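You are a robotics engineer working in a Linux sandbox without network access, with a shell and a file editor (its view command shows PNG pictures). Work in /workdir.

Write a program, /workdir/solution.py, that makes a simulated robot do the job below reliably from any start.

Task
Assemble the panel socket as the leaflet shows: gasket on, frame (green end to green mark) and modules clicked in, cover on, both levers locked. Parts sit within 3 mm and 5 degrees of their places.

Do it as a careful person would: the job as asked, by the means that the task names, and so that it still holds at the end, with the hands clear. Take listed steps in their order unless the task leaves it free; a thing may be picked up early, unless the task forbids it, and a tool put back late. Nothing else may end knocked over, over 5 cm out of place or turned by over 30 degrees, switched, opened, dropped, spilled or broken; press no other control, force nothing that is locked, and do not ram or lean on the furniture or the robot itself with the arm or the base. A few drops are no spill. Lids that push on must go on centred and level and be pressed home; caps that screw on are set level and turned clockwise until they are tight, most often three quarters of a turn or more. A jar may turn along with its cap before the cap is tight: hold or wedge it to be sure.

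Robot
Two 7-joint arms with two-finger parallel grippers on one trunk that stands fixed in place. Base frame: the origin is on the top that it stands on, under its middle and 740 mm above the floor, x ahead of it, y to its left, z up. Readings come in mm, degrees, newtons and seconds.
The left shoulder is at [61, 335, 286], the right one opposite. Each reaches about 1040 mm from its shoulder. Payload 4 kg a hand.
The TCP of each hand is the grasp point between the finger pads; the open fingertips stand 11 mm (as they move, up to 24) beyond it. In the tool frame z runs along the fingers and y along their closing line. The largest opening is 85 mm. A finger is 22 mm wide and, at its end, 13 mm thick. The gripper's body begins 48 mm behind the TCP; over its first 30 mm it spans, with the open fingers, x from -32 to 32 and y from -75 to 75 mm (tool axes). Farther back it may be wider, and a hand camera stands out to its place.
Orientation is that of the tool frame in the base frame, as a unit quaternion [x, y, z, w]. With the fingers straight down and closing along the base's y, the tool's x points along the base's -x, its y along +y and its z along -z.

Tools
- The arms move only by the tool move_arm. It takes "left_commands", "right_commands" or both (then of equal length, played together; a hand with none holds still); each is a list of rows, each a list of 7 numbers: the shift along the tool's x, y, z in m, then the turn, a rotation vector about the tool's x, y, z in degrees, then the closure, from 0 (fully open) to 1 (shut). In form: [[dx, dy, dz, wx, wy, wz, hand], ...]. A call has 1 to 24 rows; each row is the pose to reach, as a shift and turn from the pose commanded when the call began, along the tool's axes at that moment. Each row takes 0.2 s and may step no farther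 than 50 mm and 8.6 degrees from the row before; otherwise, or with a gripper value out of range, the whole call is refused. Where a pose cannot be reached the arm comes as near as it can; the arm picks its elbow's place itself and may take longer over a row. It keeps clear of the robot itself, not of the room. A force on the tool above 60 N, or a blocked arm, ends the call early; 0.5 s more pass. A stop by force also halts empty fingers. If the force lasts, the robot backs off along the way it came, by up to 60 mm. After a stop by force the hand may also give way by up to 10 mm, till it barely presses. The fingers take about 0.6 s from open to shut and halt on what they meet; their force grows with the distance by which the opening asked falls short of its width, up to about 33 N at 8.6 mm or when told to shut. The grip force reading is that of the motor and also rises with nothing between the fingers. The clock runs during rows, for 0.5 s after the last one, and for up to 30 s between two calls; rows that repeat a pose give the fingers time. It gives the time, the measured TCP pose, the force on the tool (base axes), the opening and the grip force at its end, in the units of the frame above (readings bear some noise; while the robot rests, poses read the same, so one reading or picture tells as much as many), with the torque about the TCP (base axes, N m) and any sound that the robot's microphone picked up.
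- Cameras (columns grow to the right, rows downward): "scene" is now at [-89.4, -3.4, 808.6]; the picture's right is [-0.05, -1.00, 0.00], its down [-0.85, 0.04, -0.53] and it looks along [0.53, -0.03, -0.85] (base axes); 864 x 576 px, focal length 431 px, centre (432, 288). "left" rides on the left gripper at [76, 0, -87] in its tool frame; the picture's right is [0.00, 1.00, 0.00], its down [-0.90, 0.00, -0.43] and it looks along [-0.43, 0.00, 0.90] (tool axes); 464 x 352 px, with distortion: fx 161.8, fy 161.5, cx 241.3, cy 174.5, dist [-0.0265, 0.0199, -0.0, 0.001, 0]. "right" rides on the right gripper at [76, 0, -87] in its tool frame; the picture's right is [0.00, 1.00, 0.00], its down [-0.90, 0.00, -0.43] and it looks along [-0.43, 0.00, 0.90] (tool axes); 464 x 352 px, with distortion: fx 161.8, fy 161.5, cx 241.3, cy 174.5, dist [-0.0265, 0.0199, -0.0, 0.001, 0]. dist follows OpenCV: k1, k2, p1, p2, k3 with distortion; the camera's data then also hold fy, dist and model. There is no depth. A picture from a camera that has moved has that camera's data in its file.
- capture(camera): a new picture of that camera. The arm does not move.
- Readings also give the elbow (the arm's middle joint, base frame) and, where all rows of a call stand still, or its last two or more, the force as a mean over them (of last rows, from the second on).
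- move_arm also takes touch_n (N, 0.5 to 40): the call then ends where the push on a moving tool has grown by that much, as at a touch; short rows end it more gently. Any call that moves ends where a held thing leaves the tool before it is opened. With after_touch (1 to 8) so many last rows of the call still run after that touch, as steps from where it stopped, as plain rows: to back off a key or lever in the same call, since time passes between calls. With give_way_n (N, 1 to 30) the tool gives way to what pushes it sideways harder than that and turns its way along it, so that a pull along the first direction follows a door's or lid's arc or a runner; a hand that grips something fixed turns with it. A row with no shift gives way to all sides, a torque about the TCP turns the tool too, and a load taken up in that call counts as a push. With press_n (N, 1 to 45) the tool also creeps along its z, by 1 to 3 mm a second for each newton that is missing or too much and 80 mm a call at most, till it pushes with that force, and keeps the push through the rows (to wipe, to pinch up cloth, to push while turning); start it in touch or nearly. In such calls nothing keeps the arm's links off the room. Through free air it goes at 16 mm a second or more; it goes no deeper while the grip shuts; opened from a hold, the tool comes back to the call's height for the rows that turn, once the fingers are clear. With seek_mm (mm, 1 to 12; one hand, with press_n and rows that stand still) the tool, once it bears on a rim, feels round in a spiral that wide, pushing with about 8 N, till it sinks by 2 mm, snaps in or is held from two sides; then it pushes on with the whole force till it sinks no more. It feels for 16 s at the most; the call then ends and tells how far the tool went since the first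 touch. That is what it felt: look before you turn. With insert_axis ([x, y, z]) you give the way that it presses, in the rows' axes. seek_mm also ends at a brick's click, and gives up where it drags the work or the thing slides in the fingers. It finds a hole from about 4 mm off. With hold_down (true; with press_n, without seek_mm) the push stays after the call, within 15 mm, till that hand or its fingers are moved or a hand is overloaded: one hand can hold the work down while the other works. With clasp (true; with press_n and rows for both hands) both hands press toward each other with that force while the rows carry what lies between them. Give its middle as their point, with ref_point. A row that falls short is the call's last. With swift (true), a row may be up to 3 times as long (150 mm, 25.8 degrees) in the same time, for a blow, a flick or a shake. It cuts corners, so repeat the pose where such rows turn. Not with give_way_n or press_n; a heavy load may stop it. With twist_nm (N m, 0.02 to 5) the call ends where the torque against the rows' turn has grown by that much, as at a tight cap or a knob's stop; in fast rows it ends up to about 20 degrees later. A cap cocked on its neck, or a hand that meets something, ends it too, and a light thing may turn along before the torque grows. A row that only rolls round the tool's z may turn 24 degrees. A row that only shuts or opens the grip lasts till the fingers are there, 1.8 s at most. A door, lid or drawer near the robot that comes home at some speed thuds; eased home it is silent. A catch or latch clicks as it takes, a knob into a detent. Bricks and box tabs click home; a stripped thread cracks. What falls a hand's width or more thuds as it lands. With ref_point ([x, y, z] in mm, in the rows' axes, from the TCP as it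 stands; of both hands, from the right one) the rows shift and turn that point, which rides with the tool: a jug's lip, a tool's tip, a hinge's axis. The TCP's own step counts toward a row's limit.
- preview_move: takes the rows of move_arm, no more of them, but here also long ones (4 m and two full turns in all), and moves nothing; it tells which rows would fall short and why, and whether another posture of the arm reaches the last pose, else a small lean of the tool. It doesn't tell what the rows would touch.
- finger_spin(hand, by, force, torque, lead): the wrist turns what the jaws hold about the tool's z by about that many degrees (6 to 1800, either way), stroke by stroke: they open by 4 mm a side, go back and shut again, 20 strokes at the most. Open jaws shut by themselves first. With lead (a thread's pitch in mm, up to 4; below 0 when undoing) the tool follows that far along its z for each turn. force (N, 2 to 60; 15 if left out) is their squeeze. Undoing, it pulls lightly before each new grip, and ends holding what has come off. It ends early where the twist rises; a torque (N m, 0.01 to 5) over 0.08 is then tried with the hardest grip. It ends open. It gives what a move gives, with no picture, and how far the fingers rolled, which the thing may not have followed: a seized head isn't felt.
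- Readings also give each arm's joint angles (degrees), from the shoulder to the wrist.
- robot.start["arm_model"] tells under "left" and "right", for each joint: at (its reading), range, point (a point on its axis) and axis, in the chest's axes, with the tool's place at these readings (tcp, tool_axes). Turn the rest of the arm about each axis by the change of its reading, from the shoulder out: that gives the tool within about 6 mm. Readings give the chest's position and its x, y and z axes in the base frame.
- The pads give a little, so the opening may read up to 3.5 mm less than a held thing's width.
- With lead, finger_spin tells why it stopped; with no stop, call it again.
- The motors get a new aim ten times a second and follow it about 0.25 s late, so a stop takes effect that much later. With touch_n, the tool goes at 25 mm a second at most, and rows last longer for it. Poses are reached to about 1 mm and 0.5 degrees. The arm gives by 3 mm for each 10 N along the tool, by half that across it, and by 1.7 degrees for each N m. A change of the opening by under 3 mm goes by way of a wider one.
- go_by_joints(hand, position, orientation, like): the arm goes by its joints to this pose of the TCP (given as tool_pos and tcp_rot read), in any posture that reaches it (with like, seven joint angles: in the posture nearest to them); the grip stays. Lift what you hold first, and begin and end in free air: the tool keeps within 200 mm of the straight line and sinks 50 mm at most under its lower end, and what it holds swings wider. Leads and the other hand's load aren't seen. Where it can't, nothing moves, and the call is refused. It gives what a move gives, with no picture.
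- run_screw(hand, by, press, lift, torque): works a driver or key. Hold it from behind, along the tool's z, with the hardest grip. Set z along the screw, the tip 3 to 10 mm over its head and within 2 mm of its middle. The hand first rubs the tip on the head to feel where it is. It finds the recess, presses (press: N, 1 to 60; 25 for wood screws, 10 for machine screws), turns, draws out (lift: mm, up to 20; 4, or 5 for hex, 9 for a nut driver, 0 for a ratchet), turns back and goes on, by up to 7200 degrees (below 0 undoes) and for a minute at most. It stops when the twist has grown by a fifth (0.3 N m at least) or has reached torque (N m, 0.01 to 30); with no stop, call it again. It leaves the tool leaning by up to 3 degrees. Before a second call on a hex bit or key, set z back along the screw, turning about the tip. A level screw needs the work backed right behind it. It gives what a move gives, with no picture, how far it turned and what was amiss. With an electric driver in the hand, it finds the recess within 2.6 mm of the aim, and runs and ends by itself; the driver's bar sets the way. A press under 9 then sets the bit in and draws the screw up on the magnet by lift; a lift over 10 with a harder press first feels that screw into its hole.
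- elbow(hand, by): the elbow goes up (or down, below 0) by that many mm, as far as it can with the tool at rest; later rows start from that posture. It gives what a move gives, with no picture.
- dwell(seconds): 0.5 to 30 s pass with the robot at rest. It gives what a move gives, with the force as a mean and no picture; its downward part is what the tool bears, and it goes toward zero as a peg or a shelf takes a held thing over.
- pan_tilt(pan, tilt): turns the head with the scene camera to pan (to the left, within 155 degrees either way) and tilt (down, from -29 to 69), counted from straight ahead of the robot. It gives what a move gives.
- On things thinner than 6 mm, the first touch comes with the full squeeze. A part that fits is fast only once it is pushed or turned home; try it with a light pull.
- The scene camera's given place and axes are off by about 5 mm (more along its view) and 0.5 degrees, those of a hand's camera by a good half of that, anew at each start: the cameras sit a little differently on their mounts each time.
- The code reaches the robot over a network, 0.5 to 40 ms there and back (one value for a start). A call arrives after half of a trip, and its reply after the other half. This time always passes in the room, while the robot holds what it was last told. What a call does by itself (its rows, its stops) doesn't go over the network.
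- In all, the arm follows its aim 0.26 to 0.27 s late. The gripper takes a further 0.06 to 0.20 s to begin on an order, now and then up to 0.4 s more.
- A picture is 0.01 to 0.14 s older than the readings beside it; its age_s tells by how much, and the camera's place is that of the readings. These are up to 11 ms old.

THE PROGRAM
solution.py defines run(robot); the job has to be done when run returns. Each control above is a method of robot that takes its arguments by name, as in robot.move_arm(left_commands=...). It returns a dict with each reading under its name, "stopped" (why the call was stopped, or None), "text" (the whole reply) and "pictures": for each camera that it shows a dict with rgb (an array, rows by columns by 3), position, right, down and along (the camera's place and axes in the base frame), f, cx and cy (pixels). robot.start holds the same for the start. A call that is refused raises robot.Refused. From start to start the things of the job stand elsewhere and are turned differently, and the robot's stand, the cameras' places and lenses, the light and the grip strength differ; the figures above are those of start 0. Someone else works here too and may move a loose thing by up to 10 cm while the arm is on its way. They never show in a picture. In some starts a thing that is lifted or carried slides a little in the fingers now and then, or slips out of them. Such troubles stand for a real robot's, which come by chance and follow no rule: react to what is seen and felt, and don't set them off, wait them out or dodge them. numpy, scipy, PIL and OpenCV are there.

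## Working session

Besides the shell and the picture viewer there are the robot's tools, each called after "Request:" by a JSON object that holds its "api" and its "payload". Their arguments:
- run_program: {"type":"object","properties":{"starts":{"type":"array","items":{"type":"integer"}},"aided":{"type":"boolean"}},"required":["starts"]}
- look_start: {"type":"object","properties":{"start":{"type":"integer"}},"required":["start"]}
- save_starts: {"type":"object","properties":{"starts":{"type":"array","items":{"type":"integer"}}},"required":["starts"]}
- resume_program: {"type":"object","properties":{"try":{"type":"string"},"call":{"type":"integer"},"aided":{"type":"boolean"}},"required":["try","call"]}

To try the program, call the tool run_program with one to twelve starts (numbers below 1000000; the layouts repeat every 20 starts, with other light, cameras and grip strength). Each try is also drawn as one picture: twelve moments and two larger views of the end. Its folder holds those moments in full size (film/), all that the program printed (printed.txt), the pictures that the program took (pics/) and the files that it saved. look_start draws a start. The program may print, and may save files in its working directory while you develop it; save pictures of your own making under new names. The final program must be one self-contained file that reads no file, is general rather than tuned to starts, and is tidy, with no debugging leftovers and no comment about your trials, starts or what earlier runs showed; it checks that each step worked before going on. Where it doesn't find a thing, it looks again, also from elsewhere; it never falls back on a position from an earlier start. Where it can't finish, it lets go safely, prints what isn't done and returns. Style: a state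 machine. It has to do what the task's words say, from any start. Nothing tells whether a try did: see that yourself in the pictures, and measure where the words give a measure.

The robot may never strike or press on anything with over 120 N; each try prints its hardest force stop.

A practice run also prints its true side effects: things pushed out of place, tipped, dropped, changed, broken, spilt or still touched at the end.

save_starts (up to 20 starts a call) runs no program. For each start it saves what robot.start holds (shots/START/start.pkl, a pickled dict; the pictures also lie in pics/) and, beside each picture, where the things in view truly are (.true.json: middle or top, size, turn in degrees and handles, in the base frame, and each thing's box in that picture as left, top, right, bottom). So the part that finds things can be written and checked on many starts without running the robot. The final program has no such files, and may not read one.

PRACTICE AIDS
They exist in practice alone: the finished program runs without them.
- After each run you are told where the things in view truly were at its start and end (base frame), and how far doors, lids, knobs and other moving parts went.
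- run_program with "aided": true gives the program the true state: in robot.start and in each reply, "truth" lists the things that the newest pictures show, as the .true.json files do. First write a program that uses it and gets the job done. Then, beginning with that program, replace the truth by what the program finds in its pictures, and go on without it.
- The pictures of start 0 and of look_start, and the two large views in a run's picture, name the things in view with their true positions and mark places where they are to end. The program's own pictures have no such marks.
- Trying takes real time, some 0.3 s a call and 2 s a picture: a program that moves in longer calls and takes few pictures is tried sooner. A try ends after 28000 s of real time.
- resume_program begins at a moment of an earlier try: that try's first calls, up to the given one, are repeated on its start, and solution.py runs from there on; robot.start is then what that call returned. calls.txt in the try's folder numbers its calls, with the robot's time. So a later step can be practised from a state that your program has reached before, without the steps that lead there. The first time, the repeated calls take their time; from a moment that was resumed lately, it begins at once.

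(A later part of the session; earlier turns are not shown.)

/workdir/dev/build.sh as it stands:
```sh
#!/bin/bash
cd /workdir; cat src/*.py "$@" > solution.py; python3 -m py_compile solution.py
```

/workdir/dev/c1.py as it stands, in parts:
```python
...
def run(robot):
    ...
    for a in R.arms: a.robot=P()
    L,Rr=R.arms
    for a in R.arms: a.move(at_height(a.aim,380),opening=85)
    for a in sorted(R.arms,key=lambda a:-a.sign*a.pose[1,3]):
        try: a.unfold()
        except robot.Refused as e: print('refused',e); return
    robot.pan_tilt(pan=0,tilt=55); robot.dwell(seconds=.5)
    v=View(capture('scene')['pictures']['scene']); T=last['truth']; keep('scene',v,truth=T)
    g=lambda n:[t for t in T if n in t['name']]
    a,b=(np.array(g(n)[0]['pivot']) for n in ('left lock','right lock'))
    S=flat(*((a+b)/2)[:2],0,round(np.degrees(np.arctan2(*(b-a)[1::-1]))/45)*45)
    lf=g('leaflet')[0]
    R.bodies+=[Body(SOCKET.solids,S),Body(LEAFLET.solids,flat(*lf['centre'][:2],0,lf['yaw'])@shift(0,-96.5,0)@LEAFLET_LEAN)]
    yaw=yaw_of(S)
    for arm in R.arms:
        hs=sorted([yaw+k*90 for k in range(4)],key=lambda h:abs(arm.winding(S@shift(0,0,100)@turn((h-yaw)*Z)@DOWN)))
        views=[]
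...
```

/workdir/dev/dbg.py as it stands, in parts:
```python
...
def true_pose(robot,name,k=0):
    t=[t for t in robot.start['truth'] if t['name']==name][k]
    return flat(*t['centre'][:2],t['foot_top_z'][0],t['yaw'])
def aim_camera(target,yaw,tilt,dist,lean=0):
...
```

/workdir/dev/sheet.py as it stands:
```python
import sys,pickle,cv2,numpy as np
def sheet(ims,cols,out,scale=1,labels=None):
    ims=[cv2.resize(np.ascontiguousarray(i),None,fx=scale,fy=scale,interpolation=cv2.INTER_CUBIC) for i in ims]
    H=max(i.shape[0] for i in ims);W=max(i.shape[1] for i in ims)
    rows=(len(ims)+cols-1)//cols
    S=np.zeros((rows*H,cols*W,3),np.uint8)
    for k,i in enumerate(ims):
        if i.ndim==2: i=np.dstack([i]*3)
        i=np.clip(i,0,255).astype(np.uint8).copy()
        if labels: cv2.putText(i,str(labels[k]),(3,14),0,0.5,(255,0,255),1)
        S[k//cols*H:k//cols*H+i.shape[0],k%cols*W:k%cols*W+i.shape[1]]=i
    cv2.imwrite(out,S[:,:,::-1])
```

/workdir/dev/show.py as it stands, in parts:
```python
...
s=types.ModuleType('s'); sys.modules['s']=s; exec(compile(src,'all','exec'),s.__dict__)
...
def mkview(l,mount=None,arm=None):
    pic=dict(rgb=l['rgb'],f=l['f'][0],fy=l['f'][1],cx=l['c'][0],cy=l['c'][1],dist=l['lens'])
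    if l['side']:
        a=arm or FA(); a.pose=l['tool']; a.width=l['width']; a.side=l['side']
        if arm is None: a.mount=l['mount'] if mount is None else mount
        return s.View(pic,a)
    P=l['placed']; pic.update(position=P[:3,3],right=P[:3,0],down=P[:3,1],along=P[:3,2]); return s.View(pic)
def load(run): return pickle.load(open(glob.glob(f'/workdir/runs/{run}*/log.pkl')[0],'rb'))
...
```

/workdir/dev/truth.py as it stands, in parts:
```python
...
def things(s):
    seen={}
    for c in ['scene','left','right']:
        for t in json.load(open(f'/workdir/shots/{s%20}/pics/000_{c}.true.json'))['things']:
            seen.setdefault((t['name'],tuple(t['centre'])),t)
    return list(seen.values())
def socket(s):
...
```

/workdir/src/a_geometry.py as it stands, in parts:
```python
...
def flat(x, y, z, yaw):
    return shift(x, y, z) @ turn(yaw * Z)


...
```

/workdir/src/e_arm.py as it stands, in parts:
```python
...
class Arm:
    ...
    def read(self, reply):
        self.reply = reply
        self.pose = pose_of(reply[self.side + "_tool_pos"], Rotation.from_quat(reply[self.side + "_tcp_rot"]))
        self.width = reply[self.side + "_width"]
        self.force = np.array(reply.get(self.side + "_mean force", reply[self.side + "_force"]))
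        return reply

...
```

```bash
cd /workdir; python3 - <<'E'
import sys; sys.path.insert(0,'dev')
from truth import *
tab=[dict(S=[float(x) for x in socket(s)],things=[{k:t[k] for k in('name','centre','yaw','tilt','foot_top_z') if k in t} for t in things(s)]) for s in range(20)]
open('dev/table.py','w').write('\nTAB='+repr(tab)+'''
def layout(robot):
    key={(t['name'],tuple(t['centre'])) for t in robot.start['truth']}
    return max(TAB,key=lambda L:sum((t['name'],tuple(t['centre'])) in key for t in L['things']))
''')
p='dev/c1.py'; t=open(p).read()
a=t.index("    g=lambda n:"); b=t.index("    lf=g(")
t=t[:a]+"""    LY=layout(robot); T=LY['things']; g=lambda n:[t for t in T if n in t['name']]
    S=flat(*LY['S'][:2],0,LY['S'][2])
"""+t[b:]
open(p,'w').write(t)
E
dev/build.sh dev/dbg.py dev/table.py dev/c1.py; python3 - <<'E'
import sys; sys.path.insert(0,'/workdir/dev')
from show import *
L=load('014_start0'); print([t['name'] for t in L[0]['truth']]); sheet([L[0]['rgb'],load('014_start3')[0]['rgb']],2,'/workdir/dev/v.png')
E
```

```text
['gasket', 'socket cover', 'module frame', 'orange power module', 'white signal module', 'blue air module', 'white signal module', 'purple data module', 'yellow brake module']
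```

View /workdir/dev/v.png

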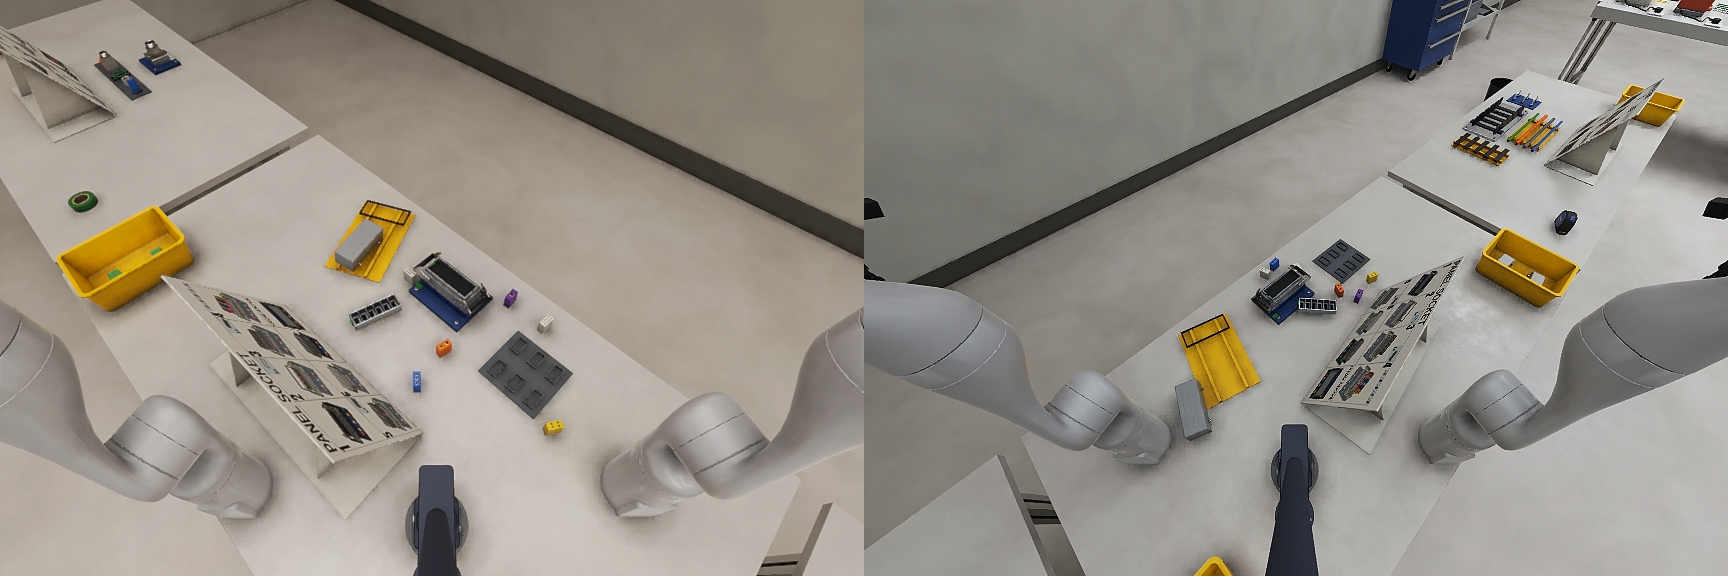

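Request:
{"api": "run_program", "payload": {"starts": [0,3], "aided": true}}

```text
start 0: the program ran to its end; ended at 143 s after 138 calls; force stops 0; side effects: none; picture: runs/015_start0/film.png
truly, at the start (base frame, mm): gasket middle [708.0, 126.0, 17.0], turned 70.0 degrees; socket cover middle [589.0, 178.0, 31.0], turned 150.0 degrees; module frame middle [412.0, 131.0, 11.0], turned 118.0 degrees; orange power module middle [319.0, -18.0, 17.0], turned -146.0 degrees; white signal module middle [375.0, -233.0, 17.0], turned -140.0 degrees; blue air module middle [247.0, 36.0, 17.0], turned -89.0 degrees; white signal module middle [504.0, 56.0, 17.0], turned 135.0 degrees; purple data module middle [440.0, -167.0, 17.0], turned -130.0 degrees; yellow brake module middle [157.0, -214.0, 17.0], turned -170.0 degrees; left locking lever middle [408.0, -87.0, 52.0], turned to 45.0 degrees (shut 0.0, open 45.0); leaflet middle [224.0, 242.0, 133.0], turned 48.0 degrees; module stand middle [272.0, -180.0, 6.0], turned 45.0 degrees; right locking lever middle [511.0, 16.0, 52.0], turned to 45.0 degrees (shut 0.0, open 45.0)
truly, at the end (base frame, mm): gasket middle [708.0, 126.0, 17.0], turned 70.0 degrees; socket cover middle [589.0, 178.0, 31.0], turned 150.0 degrees; module frame middle [412.0, 131.0, 11.0], turned 118.0 degrees; orange power module middle [319.0, -18.0, 17.0], turned -146.0 degrees; white signal module middle [375.0, -233.0, 17.0], turned -140.0 degrees; blue air module middle [247.0, 36.0, 17.0], turned -89.0 degrees; white signal module middle [504.0, 56.0, 17.0], turned 135.0 degrees; purple data module middle [440.0, -167.0, 17.0], turned -130.0 degrees; yellow brake module middle [157.0, -214.0, 17.0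], turned -170.0 degrees; module stand middle [272.0, -180.0, 6.0], turned 45.0 degrees; left locking lever middle [408.0, -87.0, 52.0], turned to 45.0 degrees (shut 0.0, open 45.0); right locking lever middle [511.0, 16.0, 52.0], turned to 45.0 degrees (shut 0.0, open 45.0); leaflet middle [224.0, 242.0, 133.0], turned 48.0 degrees
truly, parts that move: left locking lever turns from 0 (shut) to 45 (open) degrees: 45 at the start, 45 to 45 on the way, 45 at the end; right locking lever turns from 0 (shut) to 45 (open) degrees: 45 at the start, 45 to 45 on the way, 45 at the end
left [ 0.09  0.4  -0.  ] rot[-0.  -0.   0.1] 0.87 [ 0.89  1.45 -2.81] rot[ 0.3  0.1 -0. ]
right [ 0.37  0.16 -0.  ] rot[-0.  -0.  -0.1] 0.89 [ 0.83  0.73 -1.46] rot[ 0.1 -0.1  0.1]

start 3: the program ran to its end; ended at 137 s after 138 calls; force stops 0; side effects: none; picture: runs/015_start3/film.png
truly, at the start (base frame, mm): gasket middle [340.0, 247.0, 17.0], turned 119.0 degrees; socket cover middle [128.0, 241.0, 23.0], turned 22.0 degrees; module frame middle [419.0, -64.0, 18.0], turned 89.0 degrees; orange power module middle [473.0, -132.0, 17.0], turned 114.0 degrees; white signal module middle [566.0, -1.0, 7.0], turned 118.0 degrees; blue air module middle [575.0, 65.0, 17.0], turned -129.0 degrees; white signal module middle [538.0, 93.0, 17.0], turned -29.0 degrees; purple data module middle [453.0, -188.0, 17.0], turned -120.0 degrees; yellow brake module middle [522.0, -239.0, 17.0], turned -154.0 degrees; leaflet middle [259.0, -216.0, 133.0], turned 144.0 degrees; right locking lever middle [408.0, 87.0, 52.0], turned to 45.0 degrees (shut 0.0, open 45.0); left locking lever middle [511.0, -17.0, 52.0], turned to 45.0 degrees (shut 0.0, open 45.0);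 module stand middle [605.0, -152.0, 6.0], turned 135.0 degrees; ribbed parts board middle [266.0, 205.0, 7.0], turned 119.0 degrees
truly, at the end (base frame, mm): gasket middle [340.0, 247.0, 17.0], turned 119.0 degrees; socket cover middle [128.0, 241.0, 23.0], turned 22.0 degrees; module frame middle [419.0, -64.0, 18.0], turned 89.0 degrees; orange power module middle [473.0, -132.0, 17.0], turned 114.0 degrees; white signal module middle [566.0, -1.0, 7.0], turned 118.0 degrees; blue air module middle [575.0, 65.0, 17.0], turned -129.0 degrees; white signal module middle [538.0, 93.0, 17.0], turned -29.0 degrees; purple data module middle [453.0, -188.0, 17.0], turned -120.0 degrees; yellow brake module middle [522.0, -239.0, 17.0], turned -154.0 degrees; module stand middle [605.0, -152.0, 6.0], turned 135.0 degrees; leaflet middle [259.0, -216.0, 133.0], turned 144.0 degrees; left locking lever middle [511.0, -17.0, 52.0], turned to 45.0 degrees (shut 0.0, open 45.0); connector hood middle [568.0, -654.0, 28.0], turned 130.0 degrees; bench bin middle [537.0, -693.0, 43.0], turned 135.0 degrees; right locking lever middle [408.0, 87.0, 52.0], turned to 45.0 degrees (shut 0.0, open 45.0); connector hood middle [494.0, -719.0, 28.0], turned 140.0 degrees
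truly, parts that move: right locking lever turns from 0 (shut) to 45 (open) degrees: 45 at the start, 45 to 45 on the way, 45 at the end; left locking lever turns from 0 (shut) to 45 (open) degrees: 45 at the start, 45 to 45 on the way, 45 at the end
left [-0.02  0.24 -0.  ] rot[ 0.   0.  -0.2] 0.83 [-0.02 -0.69 -0.63] rot[ 0.1 -0.1  0.4]
right [-0.45 -0.28  0.  ] rot[ 0.  -0.   0.2] 0.85 [-0.8   0.23  5.67] rot[-0.1  0.2 -0.5]
```

Request:
{"api": "run_program", "payload": {"starts": [2,4,5,7,8,10,13,14,15,16], "aided": true}}

```text
start 2: the program ran to its end; ended at 138 s after 137 calls; force stops 0; side effects: none; picture: runs/016_start2/film.png
truly, at the start (base frame, mm): gasket middle [261.0, 237.0, 17.0], turned 143.0 degrees; socket cover middle [117.0, 159.0, 30.0], turned 7.0 degrees; module frame middle [401.0, 245.0, 11.0], turned -70.0 degrees; orange power module middle [650.0, 3.0, 17.0], turned -169.0 degrees; white signal module middle [400.0, -37.0, 17.0], turned -158.0 degrees; blue air module middle [484.0, -169.0, 17.0], turned 34.0 degrees; white signal module middle [372.0, 12.0, 17.0], turned -116.0 degrees; purple data module middle [579.0, 48.0, 17.0], turned -56.0 degrees; yellow brake module middle [733.0, -88.0, 17.0], turned -41.0 degrees; right locking lever middle [408.0, 87.0, 52.0], turned to 45.0 degrees (shut 0.0, open 45.0); leaflet middle [272.0, -271.0, 133.0], turned 143.0 degrees; left locking lever middle [511.0, -17.0, 52.0], turned to 45.0 degrees (shut 0.0, open 45.0); ribbed parts board middle [210.0, 169.0, 7.0], turned 143.0 degrees; module stand middle [605.0, -152.0, 6.0], turned 135.0 degrees
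truly, at the end (base frame, mm): gasket middle [261.0, 237.0, 17.0], turned 143.0 degrees; socket cover middle [117.0, 159.0, 30.0], turned 7.0 degrees; module frame middle [401.0, 245.0, 11.0], turned -70.0 degrees; orange power module middle [650.0, 3.0, 17.0], turned -169.0 degrees; white signal module middle [400.0, -37.0, 17.0], turned -158.0 degrees; blue air module middle [484.0, -169.0, 17.0], turned 34.0 degrees; white signal module middle [372.0, 12.0, 17.0], turned -116.0 degrees; purple data module middle [579.0, 48.0, 17.0], turned -56.0 degrees; yellow brake module middle [733.0, -88.0, 17.0], turned -41.0 degrees; leaflet middle [272.0, -271.0, 133.0], turned 143.0 degrees; module stand middle [605.0, -152.0, 6.0], turned 135.0 degrees; left locking lever middle [511.0, -17.0, 52.0], turned to 45.0 degrees (shut 0.0, open 45.0); right locking lever middle [408.0, 87.0, 52.0], turned to 45.0 degrees (shut 0.0, open 45.0)
truly, parts that move: right locking lever turns from 0 (shut) to 45 (open) degrees: 45 at the start, 45 to 45 on the way, 45 at the end; left locking lever turns from 0 (shut) to 45 (open) degrees: 45 at the start, 45 to 45 on the way, 45 at the end
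left [-0.12 -0.03 -0.  ] rot[ 0.   0.  -0.1] 0.92 [ 1.97 -1.8  -4.42] rot[-0.   0.1 -0.2]
right [-0.38 -0.24  0.  ] rot[ 0.  -0.   0.1] 0.88 [-0.67  2.12  1.89] rot[ 0.2  0.2 -0.4]

start 4: the program ran to its end; ended at 128 s after 133 calls; force stops 0; side effects: none; picture: runs/016_start4/film.png
truly, at the start (base frame, mm): gasket middle [214.0, 196.0, 17.0], turned 139.0 degrees; socket cover middle [70.0, 162.0, 24.0], turned 62.0 degrees; module frame middle [331.0, 259.0, 11.0], turned -45.0 degrees; orange power module middle [449.0, 80.0, 17.0], turned 44.0 degrees; white signal module middle [375.0, -66.0, 17.0], turned -51.0 degrees; blue air module middle [321.0, -95.0, 17.0], turned 65.0 degrees; white signal module middle [640.0, -72.0, 17.0], turned -20.0 degrees; purple data module middle [422.0, -96.0, 17.0], turned 43.0 degrees; yellow brake module middle [518.0, -276.0, 17.0], turned 143.0 degrees; right locking lever middle [337.0, 87.0, 52.0], turned to 45.0 degrees (shut 0.0, open 45.0); leaflet middle [269.0, -262.0, 133.0], turned 128.0 degrees; module stand middle [534.0, -152.0, 6.0], turned 135.0 degrees; left locking lever middle [441.0, -17.0, 52.0], turned to 45.0 degrees (shut 0.0, open 45.0); ribbed parts board middle [157.0, 132.0, 7.0], turned 139.0 degrees
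truly, at the end (base frame, mm): gasket middle [214.0, 196.0, 17.0], turned 139.0 degrees; socket cover middle [70.0, 162.0, 24.0], turned 62.0 degrees; module frame middle [331.0, 259.0, 11.0], turned -45.0 degrees; orange power module middle [449.0, 80.0, 17.0], turned 44.0 degrees; white signal module middle [375.0, -66.0, 17.0], turned -51.0 degrees; blue air module middle [321.0, -95.0, 17.0], turned 65.0 degrees; white signal module middle [640.0, -72.0, 17.0], turned -20.0 degrees; purple data module middle [422.0, -96.0, 17.0], turned 43.0 degrees; yellow brake module middle [518.0, -276.0, 17.0], turned 143.0 degrees; module stand middle [534.0, -152.0, 6.0], turned 135.0 degrees; leaflet middle [269.0, -262.0, 133.0], turned 128.0 degrees; connector hood middle [497.0, -654.0, 28.0], turned 130.0 degrees; left locking lever middle [441.0, -17.0, 52.0], turned to 45.0 degrees (shut 0.0, open 45.0); bench bin middle [467.0, -693.0, 43.0], turned 135.0 degrees
truly, parts that move: right locking lever turns from 0 (shut) to 45 (open) degrees: 45 at the start, 45 to 45 on the way, 45 at the end; left locking lever turns from 0 (shut) to 45 (open) degrees: 45 at the start, 45 to 45 on the way, 45 at the end
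left [ 0.01  0.39 -0.  ] rot[ 0.  0. -0.] 0.86 [-0.03  0.21 -0.94] rot[-0.  -0.1 -0.2]
right [-0.08  0.49 -0.  ] rot[-0.  -0.  -0.1] 0.85 [ 1.22  0.73 -2.03] rot[ 0.1 -0.1  0.3]
no view of [ 70.80194847 113.28174593   0.        ]

start 5: the program ran to its end; ended at 133 s after 137 calls; force stops 0; side effects: none; picture: runs/016_start5/film.png
truly, at the start (base frame, mm): gasket middle [374.0, 171.0, 17.0], turned 134.0 degrees; socket cover middle [259.0, 146.0, 31.0], turned 113.0 degrees; module frame middle [366.0, -103.0, 11.0], turned -99.0 degrees; orange power module middle [595.0, -151.0, 17.0], turned -172.0 degrees; white signal module middle [632.0, -118.0, 17.0], turned 179.0 degrees; blue air module middle [535.0, -207.0, 17.0], turned 105.0 degrees; white signal module middle [575.0, -315.0, 17.0], turned -117.0 degrees; purple data module middle [666.0, -17.0, 17.0], turned -103.0 degrees; yellow brake module middle [480.0, -298.0, 17.0], turned 166.0 degrees; leaflet middle [321.0, -328.0, 133.0], turned 133.0 degrees; right locking lever middle [478.0, 16.0, 52.0], turned to 45.0 degrees (shut 0.0, open 45.0); ribbed parts board middle [313.0, 112.0, 7.0], turned 134.0 degrees; left locking lever middle [582.0, -87.0, 52.0], turned to 45.0 degrees (shut 0.0, open 45.0); module stand middle [675.0, -223.0, 6.0], turned 135.0 degrees
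truly, at the end (base frame, mm): gasket middle [374.0, 171.0, 17.0], turned 134.0 degrees; socket cover middle [259.0, 146.0, 31.0], turned 113.0 degrees; module frame middle [366.0, -103.0, 11.0], turned -99.0 degrees; orange power module middle [595.0, -151.0, 17.0], turned -172.0 degrees; white signal module middle [632.0, -118.0, 17.0], turned 179.0 degrees; blue air module middle [535.0, -207.0, 17.0], turned 105.0 degrees; white signal module middle [575.0, -315.0, 17.0], turned -117.0 degrees; purple data module middle [666.0, -17.0, 17.0], turned -103.0 degrees; yellow brake module middle [480.0, -298.0, 17.0], turned 166.0 degrees; module stand middle [675.0, -223.0, 6.0], turned 135.0 degrees; leaflet middle [321.0, -328.0, 133.0], turned 133.0 degrees; left locking lever middle [582.0, -87.0, 52.0], turned to 45.0 degrees (shut 0.0, open 45.0); connector hood middle [638.0, -725.0, 28.0], turned 130.0 degrees; bench bin middle [608.0, -764.0, 43.0], turned 135.0 degrees; right locking lever middle [478.0, 16.0, 52.0], turned to 45.0 degrees (shut 0.0, open 45.0); connector hood middle [565.0, -790.0, 28.0], turned 140.0 degrees
truly, parts that move: right locking lever turns from 0 (shut) to 45 (open) degrees: 45 at the start, 45 to 45 on the way, 45 at the end; left locking lever turns from 0 (shut) to 45 (open) degrees: 45 at the start, 45 to 45 on the way, 45 at the end
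left [0.27 0.01 0.  ] rot[-0.   0.   0.2] 0.88 [-0.1  -0.23  1.83] rot[ 0.2  0.1 -0. ]
right [ 0.06 -0.22 -0.  ] rot[ 0.  -0.   0.1] 0.91 [-1.26 -2.74 -2.59] rot[-0.   0.  -0.3]

start 7: the program ran to its end; ended at 130 s after 137 calls; force stops 0; side effects: none; picture: runs/016_start7/film.png
truly, at the start (base frame, mm): gasket middle [423.0, 155.0, 17.0], turned 121.0 degrees; socket cover middle [411.0, -62.0, 28.0], turned -110.0 degrees; module frame middle [355.0, 135.0, 25.0], turned -71.0 degrees; orange power module middle [770.0, -336.0, 17.0], turned 96.0 degrees; white signal module middle [591.0, 14.0, 17.0], turned 59.0 degrees; blue air module middle [629.0, -170.0, 23.0], turned -125.0 degrees; white signal module middle [479.0, -150.0, 17.0], turned -98.0 degrees; purple data module middle [367.0, -185.0, 17.0], turned -78.0 degrees; yellow brake module middle [551.0, -270.0, 17.0], turned 47.0 degrees; leaflet middle [274.0, -294.0, 133.0], turned 133.0 degrees; left locking lever middle [582.0, -87.0, 52.0], turned to 45.0 degrees (shut 0.0, open 45.0); right locking lever middle [478.0, 16.0, 52.0], turned to 45.0 degrees (shut 0.0, open 45.0); ribbed parts board middle [351.0, 111.0, 7.0], turned 121.0 degrees; module stand middle [646.0, -197.0, 6.0], turned 129.0 degrees
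truly, at the end (base frame, mm): gasket middle [423.0, 155.0, 17.0], turned 121.0 degrees; socket cover middle [411.0, -62.0, 28.0], turned -110.0 degrees; module frame middle [355.0, 135.0, 25.0], turned -71.0 degrees; orange power module middle [770.0, -336.0, 17.0], turned 96.0 degrees; white signal module middle [591.0, 14.0, 17.0], turned 59.0 degrees; blue air module middle [629.0, -170.0, 23.0], turned -125.0 degrees; white signal module middle [479.0, -150.0, 17.0], turned -98.0 degrees; purple data module middle [367.0, -185.0, 17.0], turned -78.0 degrees; yellow brake module middle [551.0, -270.0, 17.0], turned 47.0 degrees; module stand middle [646.0, -197.0, 6.0], turned 129.0 degrees; left locking lever middle [582.0, -87.0, 52.0], turned to 45.0 degrees (shut 0.0, open 45.0); bench bin middle [608.0, -764.0, 43.0], turned 135.0 degrees; leaflet middle [274.0, -294.0, 133.0], turned 133.0 degrees; right locking lever middle [478.0, 16.0, 52.0], turned to 45.0 degrees (shut 0.0, open 45.0)
truly, parts that move: left locking lever turns from 0 (shut) to 45 (open) degrees: 45 at the start, 45 to 45 on the way, 45 at the end; right locking lever turns from 0 (shut) to 45 (open) degrees: 45 at the start, 45 to 45 on the way, 45 at the end
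left [0.12 0.05 0.  ] rot[0.  0.  0.1] 0.85 [-1.77 -1.28  1.87] rot[ 0.1  0.  -0.4]
right [ 0.14 -0.26 -0.  ] rot[ 0.  0. -0.] 0.86 [ 0.16 -0.93 -1.09] rot[ 0.  -0.2 -0.2]

start 8: the program ran to its end; ended at 133 s after 137 calls; force stops 0; side effects: none; picture: runs/016_start8/film.png
truly, at the start (base frame, mm): gasket middle [467.0, 130.0, 17.0], turned 117.0 degrees; socket cover middle [281.0, 42.0, 27.0], turned -56.0 degrees; module frame middle [432.0, 8.0, 26.0], turned 93.0 degrees; orange power module middle [800.0, -273.0, 17.0], turned 115.0 degrees; white signal module middle [501.0, -110.0, 17.0], turned 36.0 degrees; blue air module middle [483.0, -159.0, 17.0], turned 41.0 degrees; white signal module middle [624.0, 6.0, 17.0], turned -97.0 degrees; purple data module middle [397.0, -138.0, 17.0], turned 29.0 degrees; yellow brake module middle [665.0, -87.0, 17.0], turned -162.0 degrees; leaflet middle [253.0, -249.0, 133.0], turned 136.0 degrees; left locking lever middle [582.0, -87.0, 52.0], turned to 45.0 degrees (shut 0.0, open 45.0); right locking lever middle [478.0, 16.0, 52.0], turned to 45.0 degrees (shut 0.0, open 45.0); ribbed parts board middle [391.0, 92.0, 7.0], turned 117.0 degrees; module stand middle [675.0, -223.0, 6.0], turned 135.0 degrees
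truly, at the end (base frame, mm): gasket middle [467.0, 130.0, 17.0], turned 117.0 degrees; socket cover middle [281.0, 42.0, 27.0], turned -56.0 degrees; module frame middle [432.0, 8.0, 26.0], turned 93.0 degrees; orange power module middle [800.0, -273.0, 17.0], turned 115.0 degrees; white signal module middle [501.0, -110.0, 17.0], turned 36.0 degrees; blue air module middle [483.0, -159.0, 17.0], turned 41.0 degrees; white signal module middle [624.0, 6.0, 17.0], turned -97.0 degrees; purple data module middle [397.0, -138.0, 17.0], turned 29.0 degrees; yellow brake module middle [665.0, -87.0, 17.0], turned -162.0 degrees; module stand middle [675.0, -223.0, 6.0], turned 135.0 degrees; left locking lever middle [582.0, -87.0, 52.0], turned to 45.0 degrees (shut 0.0, open 45.0); right locking lever middle [478.0, 16.0, 52.0], turned to 45.0 degrees (shut 0.0, open 45.0); connector hood middle [638.0, -725.0, 28.0], turned 130.0 degrees
truly, parts that move: left locking lever turns from 0 (shut) to 45 (open) degrees: 45 at the start, 45 to 45 on the way, 45 at the end; right locking lever turns from 0 (shut) to 45 (open) degrees: 45 at the start, 45 to 45 on the way, 45 at the end
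left [ 0.31 -0.22 -0.  ] rot[ 0.  -0.   0.2] 0.86 [ 2.21 -0.49 -2.24] rot[-0.1  0.2 -0.3]
right [ 0.21 -0.32 -0.  ] rot[0. 0. 0.] 0.86 [-0.91  1.6  -0.94] rot[-0.  -0.1  0. ]

start 10: the program ran to its end; ended at 170 s after 144 calls; force stops 0; side effects: none; picture: runs/016_start10/film.png
truly, at the start (base frame, mm): gasket middle [711.0, 138.0, 17.0], turned 67.0 degrees; socket cover middle [522.0, 90.0, 21.0], turned 176.0 degrees; module frame middle [668.0, 266.0, 14.0], turned -157.0 degrees; orange power module middle [345.0, 39.0, 17.0], turned 108.0 degrees; white signal module middle [292.0, -41.0, 17.0], turned 32.0 degrees; blue air module middle [151.0, 12.0, 17.0], turned 33.0 degrees; white signal module middle [584.0, -66.0, 17.0], turned -86.0 degrees; purple data module middle [373.0, -157.0, 20.0], turned 112.0 degrees; yellow brake module middle [235.0, -304.0, 17.0], turned 41.0 degrees; leaflet middle [317.0, 264.0, 133.0], turned 56.0 degrees; left locking lever middle [408.0, -87.0, 52.0], turned to 45.0 degrees (shut 0.0, open 45.0); right locking lever middle [511.0, 16.0, 52.0], turned to 45.0 degrees (shut 0.0, open 45.0); module stand middle [265.0, -168.0, 6.0], turned 45.0 degrees; ribbed parts board middle [632.0, 171.0, 7.0], turned 67.0 degrees
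truly, at the end (base frame, mm): gasket middle [711.0, 138.0, 17.0], turned 67.0 degrees; module frame middle [668.0, 266.0, 14.0], turned -157.0 degrees; blue air module middle [151.0, 12.0, 17.0], turned 33.0 degrees; purple data module middle [373.0, -157.0, 20.0], turned 112.0 degrees; yellow brake module middle [235.0, -304.0, 17.0], turned 41.0 degrees; module stand middle [265.0, -168.0, 6.0], turned 45.0 degrees; left locking lever middle [408.0, -87.0, 52.0], turned to 45.0 degrees (shut 0.0, open 45.0)
truly, parts that move: left locking lever turns from 0 (shut) to 45 (open) degrees: 45 at the start, 45 to 45 on the way, 45 at the end; right locking lever turns from 0 (shut) to 45 (open) degrees: 45 at the start, 45 to 45 on the way, 45 at the end
left [-0.07  0.56 -0.  ] rot[-0. -0. -0.] 0.89 [0.73 2.72 0.84] rot[-0.   0.1 -0.1]
right [ 0.19 -0.18  0.  ] rot[-0.  0.  0.] 0.89 [-0.33  1.42  2.5 ] rot[-0.  -0.3  0. ]

start 13: the program ran to its end; ended at 129 s after 137 calls; force stops 0; side effects: none; picture: runs/016_start13/film.png
truly, at the start (base frame, mm): gasket middle [388.0, 202.0, 17.0], turned 127.0 degrees; socket cover middle [439.0, -69.0, 28.0], turned -75.0 degrees; module frame middle [257.0, 169.0, 21.0], turned -142.0 degrees; orange power module middle [524.0, -197.0, 17.0], turned -45.0 degrees; white signal module middle [424.0, 60.0, 17.0], turned -80.0 degrees; blue air module middle [657.0, -13.0, 17.0], turned -147.0 degrees; white signal module middle [743.0, -335.0, 17.0], turned 31.0 degrees; purple data module middle [584.0, -150.0, 17.0], turned -167.0 degrees; yellow brake module middle [622.0, -355.0, 17.0], turned -33.0 degrees; right locking lever middle [478.0, 16.0, 52.0], turned to 44.2 degrees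 (shut 0.0, open 45.0); leaflet middle [338.0, -293.0, 133.0], turned 143.0 degrees; ribbed parts board middle [320.0, 151.0, 7.0], turned 127.0 degrees; left locking lever middle [582.0, -87.0, 52.0], turned to 45.0 degrees (shut 0.0, open 45.0)
truly, at the end (base frame, mm): gasket middle [388.0, 202.0, 17.0], turned 127.0 degrees; socket cover middle [439.0, -69.0, 28.0], turned -75.0 degrees; module frame middle [257.0, 169.0, 21.0], turned -142.0 degrees; orange power module middle [524.0, -197.0, 17.0], turned -45.0 degrees; white signal module middle [424.0, 60.0, 17.0], turned -80.0 degrees; blue air module middle [657.0, -13.0, 17.0], turned -147.0 degrees; white signal module middle [743.0, -335.0, 17.0], turned 31.0 degrees; purple data module middle [584.0, -150.0, 17.0], turned -167.0 degrees; yellow brake module middle [622.0, -355.0, 17.0], turned -33.0 degrees; module stand middle [675.0, -223.0, 6.0], turned 135.0 degrees; leaflet middle [338.0, -293.0, 133.0], turned 143.0 degrees; left locking lever middle [582.0, -87.0, 52.0], turned to 45.0 degrees (shut 0.0, open 45.0); connector hood middle [638.0, -725.0, 28.0], turned 130.0 degrees; bench bin middle [608.0, -764.0, 43.0], turned 135.0 degrees; connector hood middle [565.0, -790.0, 28.0], turned 140.0 degrees; right locking lever middle [478.0, 16.0, 52.0], turned to 44.2 degrees (shut 0.0, open 45.0)
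truly, parts that move: right locking lever turns from 0 (shut) to 45 (open) degrees: 44.2 at the start, 44.2 to 44.2 on the way, 44.2 at the end; left locking lever turns from 0 (shut) to 45 (open) degrees: 45 at the start, 45 to 45 on the way, 45 at the end
left [ 0.58 -0.01  0.  ] rot[-0.   0.   0.1] 0.8 [-0.42  3.1   3.59] rot[ 0.1  0.1 -0.6]
right [ 0.11 -0.36  0.  ] rot[ 0.  0. -0.] 0.84 [-4.1  -1.13  0.73] rot[ 0.2  0.1 -0.2]

start 14: the program ran to its end; ended at 136 s after 136 calls; force stops 0; side effects: none; picture: runs/016_start14/film.png
truly, at the start (base frame, mm): gasket middle [376.0, 149.0, 17.0], turned 139.0 degrees; socket cover middle [249.0, 78.0, 33.0], turned -82.0 degrees; module frame middle [433.0, -51.0, 18.0], turned -66.0 degrees; orange power module middle [358.0, -123.0, 17.0], turned -144.0 degrees; white signal module middle [496.0, -190.0, 17.0], turned 140.0 degrees; blue air module middle [519.0, -238.0, 17.0], turned -172.0 degrees; white signal module middle [522.0, -139.0, 17.0], turned 104.0 degrees; purple data module middle [603.0, -108.0, 17.0], turned -80.0 degrees; yellow brake module middle [578.0, -159.0, 17.0], turned -143.0 degrees; leaflet middle [219.0, -209.0, 133.0], turned 130.0 degrees; right locking lever middle [478.0, 16.0, 52.0], turned to 45.0 degrees (shut 0.0, open 45.0); ribbed parts board middle [320.0, 85.0, 7.0], turned 139.0 degrees; left locking lever middle [582.0, -87.0, 52.0], turned to 45.0 degrees (shut 0.0, open 45.0); module stand middle [675.0, -223.0, 6.0], turned 135.0 degrees
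truly, at the end (base frame, mm): gasket middle [376.0, 149.0, 17.0], turned 139.0 degrees; socket cover middle [249.0, 78.0, 33.0], turned -82.0 degrees; module frame middle [433.0, -51.0, 18.0], turned -66.0 degrees; orange power module middle [358.0, -123.0, 17.0], turned -144.0 degrees; white signal module middle [496.0, -190.0, 17.0], turned 140.0 degrees; blue air module middle [519.0, -238.0, 17.0], turned -172.0 degrees; white signal module middle [522.0, -139.0, 17.0], turned 104.0 degrees; purple data module middle [603.0, -108.0, 17.0], turned -80.0 degrees; yellow brake module middle [578.0, -159.0, 17.0], turned -143.0 degrees; module stand middle [675.0, -223.0, 6.0], turned 135.0 degrees; left locking lever middle [582.0, -87.0, 52.0], turned to 45.0 degrees (shut 0.0, open 45.0); leaflet middle [219.0, -209.0, 133.0], turned 130.0 degrees; right locking lever middle [478.0, 16.0, 52.0], turned to 45.0 degrees (shut 0.0, open 45.0); connector hood middle [638.0, -725.0, 28.0], turned 130.0 degrees
truly, parts that move: right locking lever turns from 0 (shut) to 45 (open) degrees: 45 at the start, 45 to 45 on the way, 45 at the end; left locking lever turns from 0 (shut) to 45 (open) degrees: 45 at the start, 45 to 45 on the way, 45 at the end
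left [ 0.32  0.15 -0.  ] rot[-0.  0. -0.] 0.85 [-0.54 -0.66 -0.44] rot[-0.1 -0.   0.4]
right [ 0.12 -0.23  0.  ] rot[ 0.   0.  -0.1] 0.85 [-1.51  1.4   9.64] rot[-0.1 -0.2 -0.1]

start 15: the program ran to its end; ended at 134 s after 137 calls; force stops 0; side effects: none; picture: runs/016_start15/film.png
truly, at the start (base frame, mm): gasket middle [334.0, 163.0, 17.0], turned 143.0 degrees; socket cover middle [276.0, -1.0, 33.0], turned -31.0 degrees; module frame middle [187.0, 110.0, 15.0], turned -108.0 degrees; orange power module middle [805.0, -190.0, 17.0], turned 105.0 degrees; white signal module middle [405.0, -32.0, 17.0], turned 51.0 degrees; blue air module middle [616.0, -181.0, 7.0], turned 97.0 degrees; white signal module middle [552.0, -196.0, 17.0], turned -39.0 degrees; purple data module middle [625.0, -109.0, 17.0], turned -31.0 degrees; yellow brake module middle [502.0, -180.0, 17.0], turned -117.0 degrees; leaflet middle [243.0, -258.0, 133.0], turned 132.0 degrees; left locking lever middle [582.0, -87.0, 52.0], turned to 45.0 degrees (shut 0.0, open 45.0); right locking lever middle [478.0, 16.0, 52.0], turned to 45.0 degrees (shut 0.0, open 45.0); module stand middle [667.0, -258.0, 6.0], turned 116.0 degrees; ribbed parts board middle [283.0, 95.0, 7.0], turned 143.0 degrees
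truly, at the end (base frame, mm): gasket middle [334.0, 163.0, 17.0], turned 143.0 degrees; socket cover middle [276.0, -1.0, 33.0], turned -31.0 degrees; module frame middle [187.0, 110.0, 15.0], turned -108.0 degrees; orange power module middle [805.0, -190.0, 17.0], turned 105.0 degrees; white signal module middle [405.0, -32.0, 17.0], turned 51.0 degrees; blue air module middle [616.0, -181.0, 7.0], turned 97.0 degrees; white signal module middle [552.0, -196.0, 17.0], turned -39.0 degrees; purple data module middle [625.0, -109.0, 17.0], turned -31.0 degrees; yellow brake module middle [502.0, -180.0, 17.0], turned -117.0 degrees; left locking lever middle [582.0, -87.0, 52.0], turned to 45.0 degrees (shut 0.0, open 45.0); module stand middle [667.0, -258.0, 6.0], turned 116.0 degrees; leaflet middle [243.0, -258.0, 133.0], turned 132.0 degrees; right locking lever middle [478.0, 16.0, 52.0], turned to 45.0 degrees (shut 0.0, open 45.0); ribbed parts board middle [283.0, 95.0, 7.0], turned 143.0 degrees
truly, parts that move: left locking lever turns from 0 (shut) to 45 (open) degrees: 45 at the start, 45 to 45 on the way, 45 at the end; right locking lever turns from 0 (shut) to 45 (open) degrees: 45 at the start, 45 to 45 on the way, 45 at the end
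left [0.39 0.02 0.  ] rot[0.  0.  0.1] 0.85 [-2.08 -0.49  1.83] rot[ 0.1 -0.1 -0.2]
right [-0.05 -0.22  0.  ] rot[ 0.  -0.   0.2] 0.91 [ 3.59 -0.73  1.42] rot[ 0.2  0.  -0. ]

start 16: the program ran to its end; ended at 136 s after 137 calls; force stops 0; side effects: none; picture: runs/016_start16/film.png
truly, at the start (base frame, mm): gasket middle [381.0, 133.0, 17.0], turned 133.0 degrees; socket cover middle [453.0, -60.0, 27.0], turned 126.0 degrees; module frame middle [282.0, 119.0, 22.0], turned -23.0 degrees; orange power module middle [446.0, -225.0, 17.0], turned 30.0 degrees; white signal module middle [550.0, -154.0, 17.0], turned -52.0 degrees; blue air module middle [761.0, -299.0, 17.0], turned -96.0 degrees; white signal module middle [546.0, 100.0, 17.0], turned 54.0 degrees; purple data module middle [412.0, -190.0, 17.0], turned -70.0 degrees; yellow brake module middle [705.0, -112.0, 17.0], turned 7.0 degrees; leaflet middle [305.0, -314.0, 133.0], turned 135.0 degrees; left locking lever middle [582.0, -87.0, 52.0], turned to 45.0 degrees (shut 0.0, open 45.0); right locking lever middle [478.0, 16.0, 52.0], turned to 45.0 degrees (shut 0.0, open 45.0); module stand middle [675.0, -223.0, 6.0], turned 135.0 degrees; ribbed parts board middle [319.0, 75.0, 7.0], turned 133.0 degrees
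truly, at the end (base frame, mm): gasket middle [381.0, 133.0, 17.0], turned 133.0 degrees; socket cover middle [453.0, -60.0, 27.0], turned 126.0 degrees; module frame middle [282.0, 119.0, 22.0], turned -23.0 degrees; orange power module middle [446.0, -225.0, 17.0], turned 30.0 degrees; white signal module middle [550.0, -154.0, 17.0], turned -52.0 degrees; blue air module middle [761.0, -299.0, 17.0], turned -96.0 degrees; white signal module middle [546.0, 100.0, 17.0], turned 54.0 degrees; purple data module middle [412.0, -190.0, 17.0], turned -70.0 degrees; yellow brake module middle [705.0, -112.0, 17.0], turned 7.0 degrees; module stand middle [675.0, -223.0, 6.0], turned 135.0 degrees; left locking lever middle [582.0, -87.0, 52.0], turned to 45.0 degrees (shut 0.0, open 45.0); leaflet middle [305.0, -314.0, 133.0], turned 135.0 degrees; right locking lever middle [478.0, 16.0, 52.0], turned to 45.0 degrees (shut 0.0, open 45.0)
truly, parts that move: left locking lever turns from 0 (shut) to 45 (open) degrees: 45 at the start, 45 to 45 on the way, 45 at the end; right locking lever turns from 0 (shut) to 45 (open) degrees: 45 at the start, 45 to 45 on the way, 45 at the end
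left [ 0.04 -0.1  -0.  ] rot[-0.   0.   0.1] 0.79 [ 0.93 -1.13 -2.14] rot[-0.2  0.2 -0.2]
right [ 0.09 -0.17 -0.  ] rot[ 0.  -0.   0.1] 0.81 [-1.08  1.42 -6.86] rot[ 0.2 -0.1  0.2]
```

```bash
cd /workdir; cat >> dev/show.py <<'E'
import truth as TR
def dataset():
    out={}
    for f in sorted(glob.glob('/workdir/runs/01[567]_start*/log.pkl')):
        st=int(f.split('start')[1].split('/')[0]); out[st]=f
    return out
def loadset(st):
    L=pickle.load(open(dataset()[st],'rb'))
    for l in L:
        if l['side']: l['mount']=[m for m in L if m['side']==l['side']][-1]['mount'] if [m for m in L if m['side']==l['side']][-1]['tag']!='cal' else l['mount']
        l['view']=mkview(l)
    x,y,a=TR.socket(st)
    return L,s.flat(round(x/35.355)*35.355,round(y/35.355)*35.355,0,a),TR.things(st)
E
python3 - <<'E'
import sys; sys.path.insert(0,'dev')
from show import *
ims=[]
for st in (3,14):
    L,S,T=loadset(st)
    ims+=[l['rgb'] for l in L if l['tag']=='survey']
sheet(ims,4,'dev/v.png',1)
E
```

```text
(no output)
```

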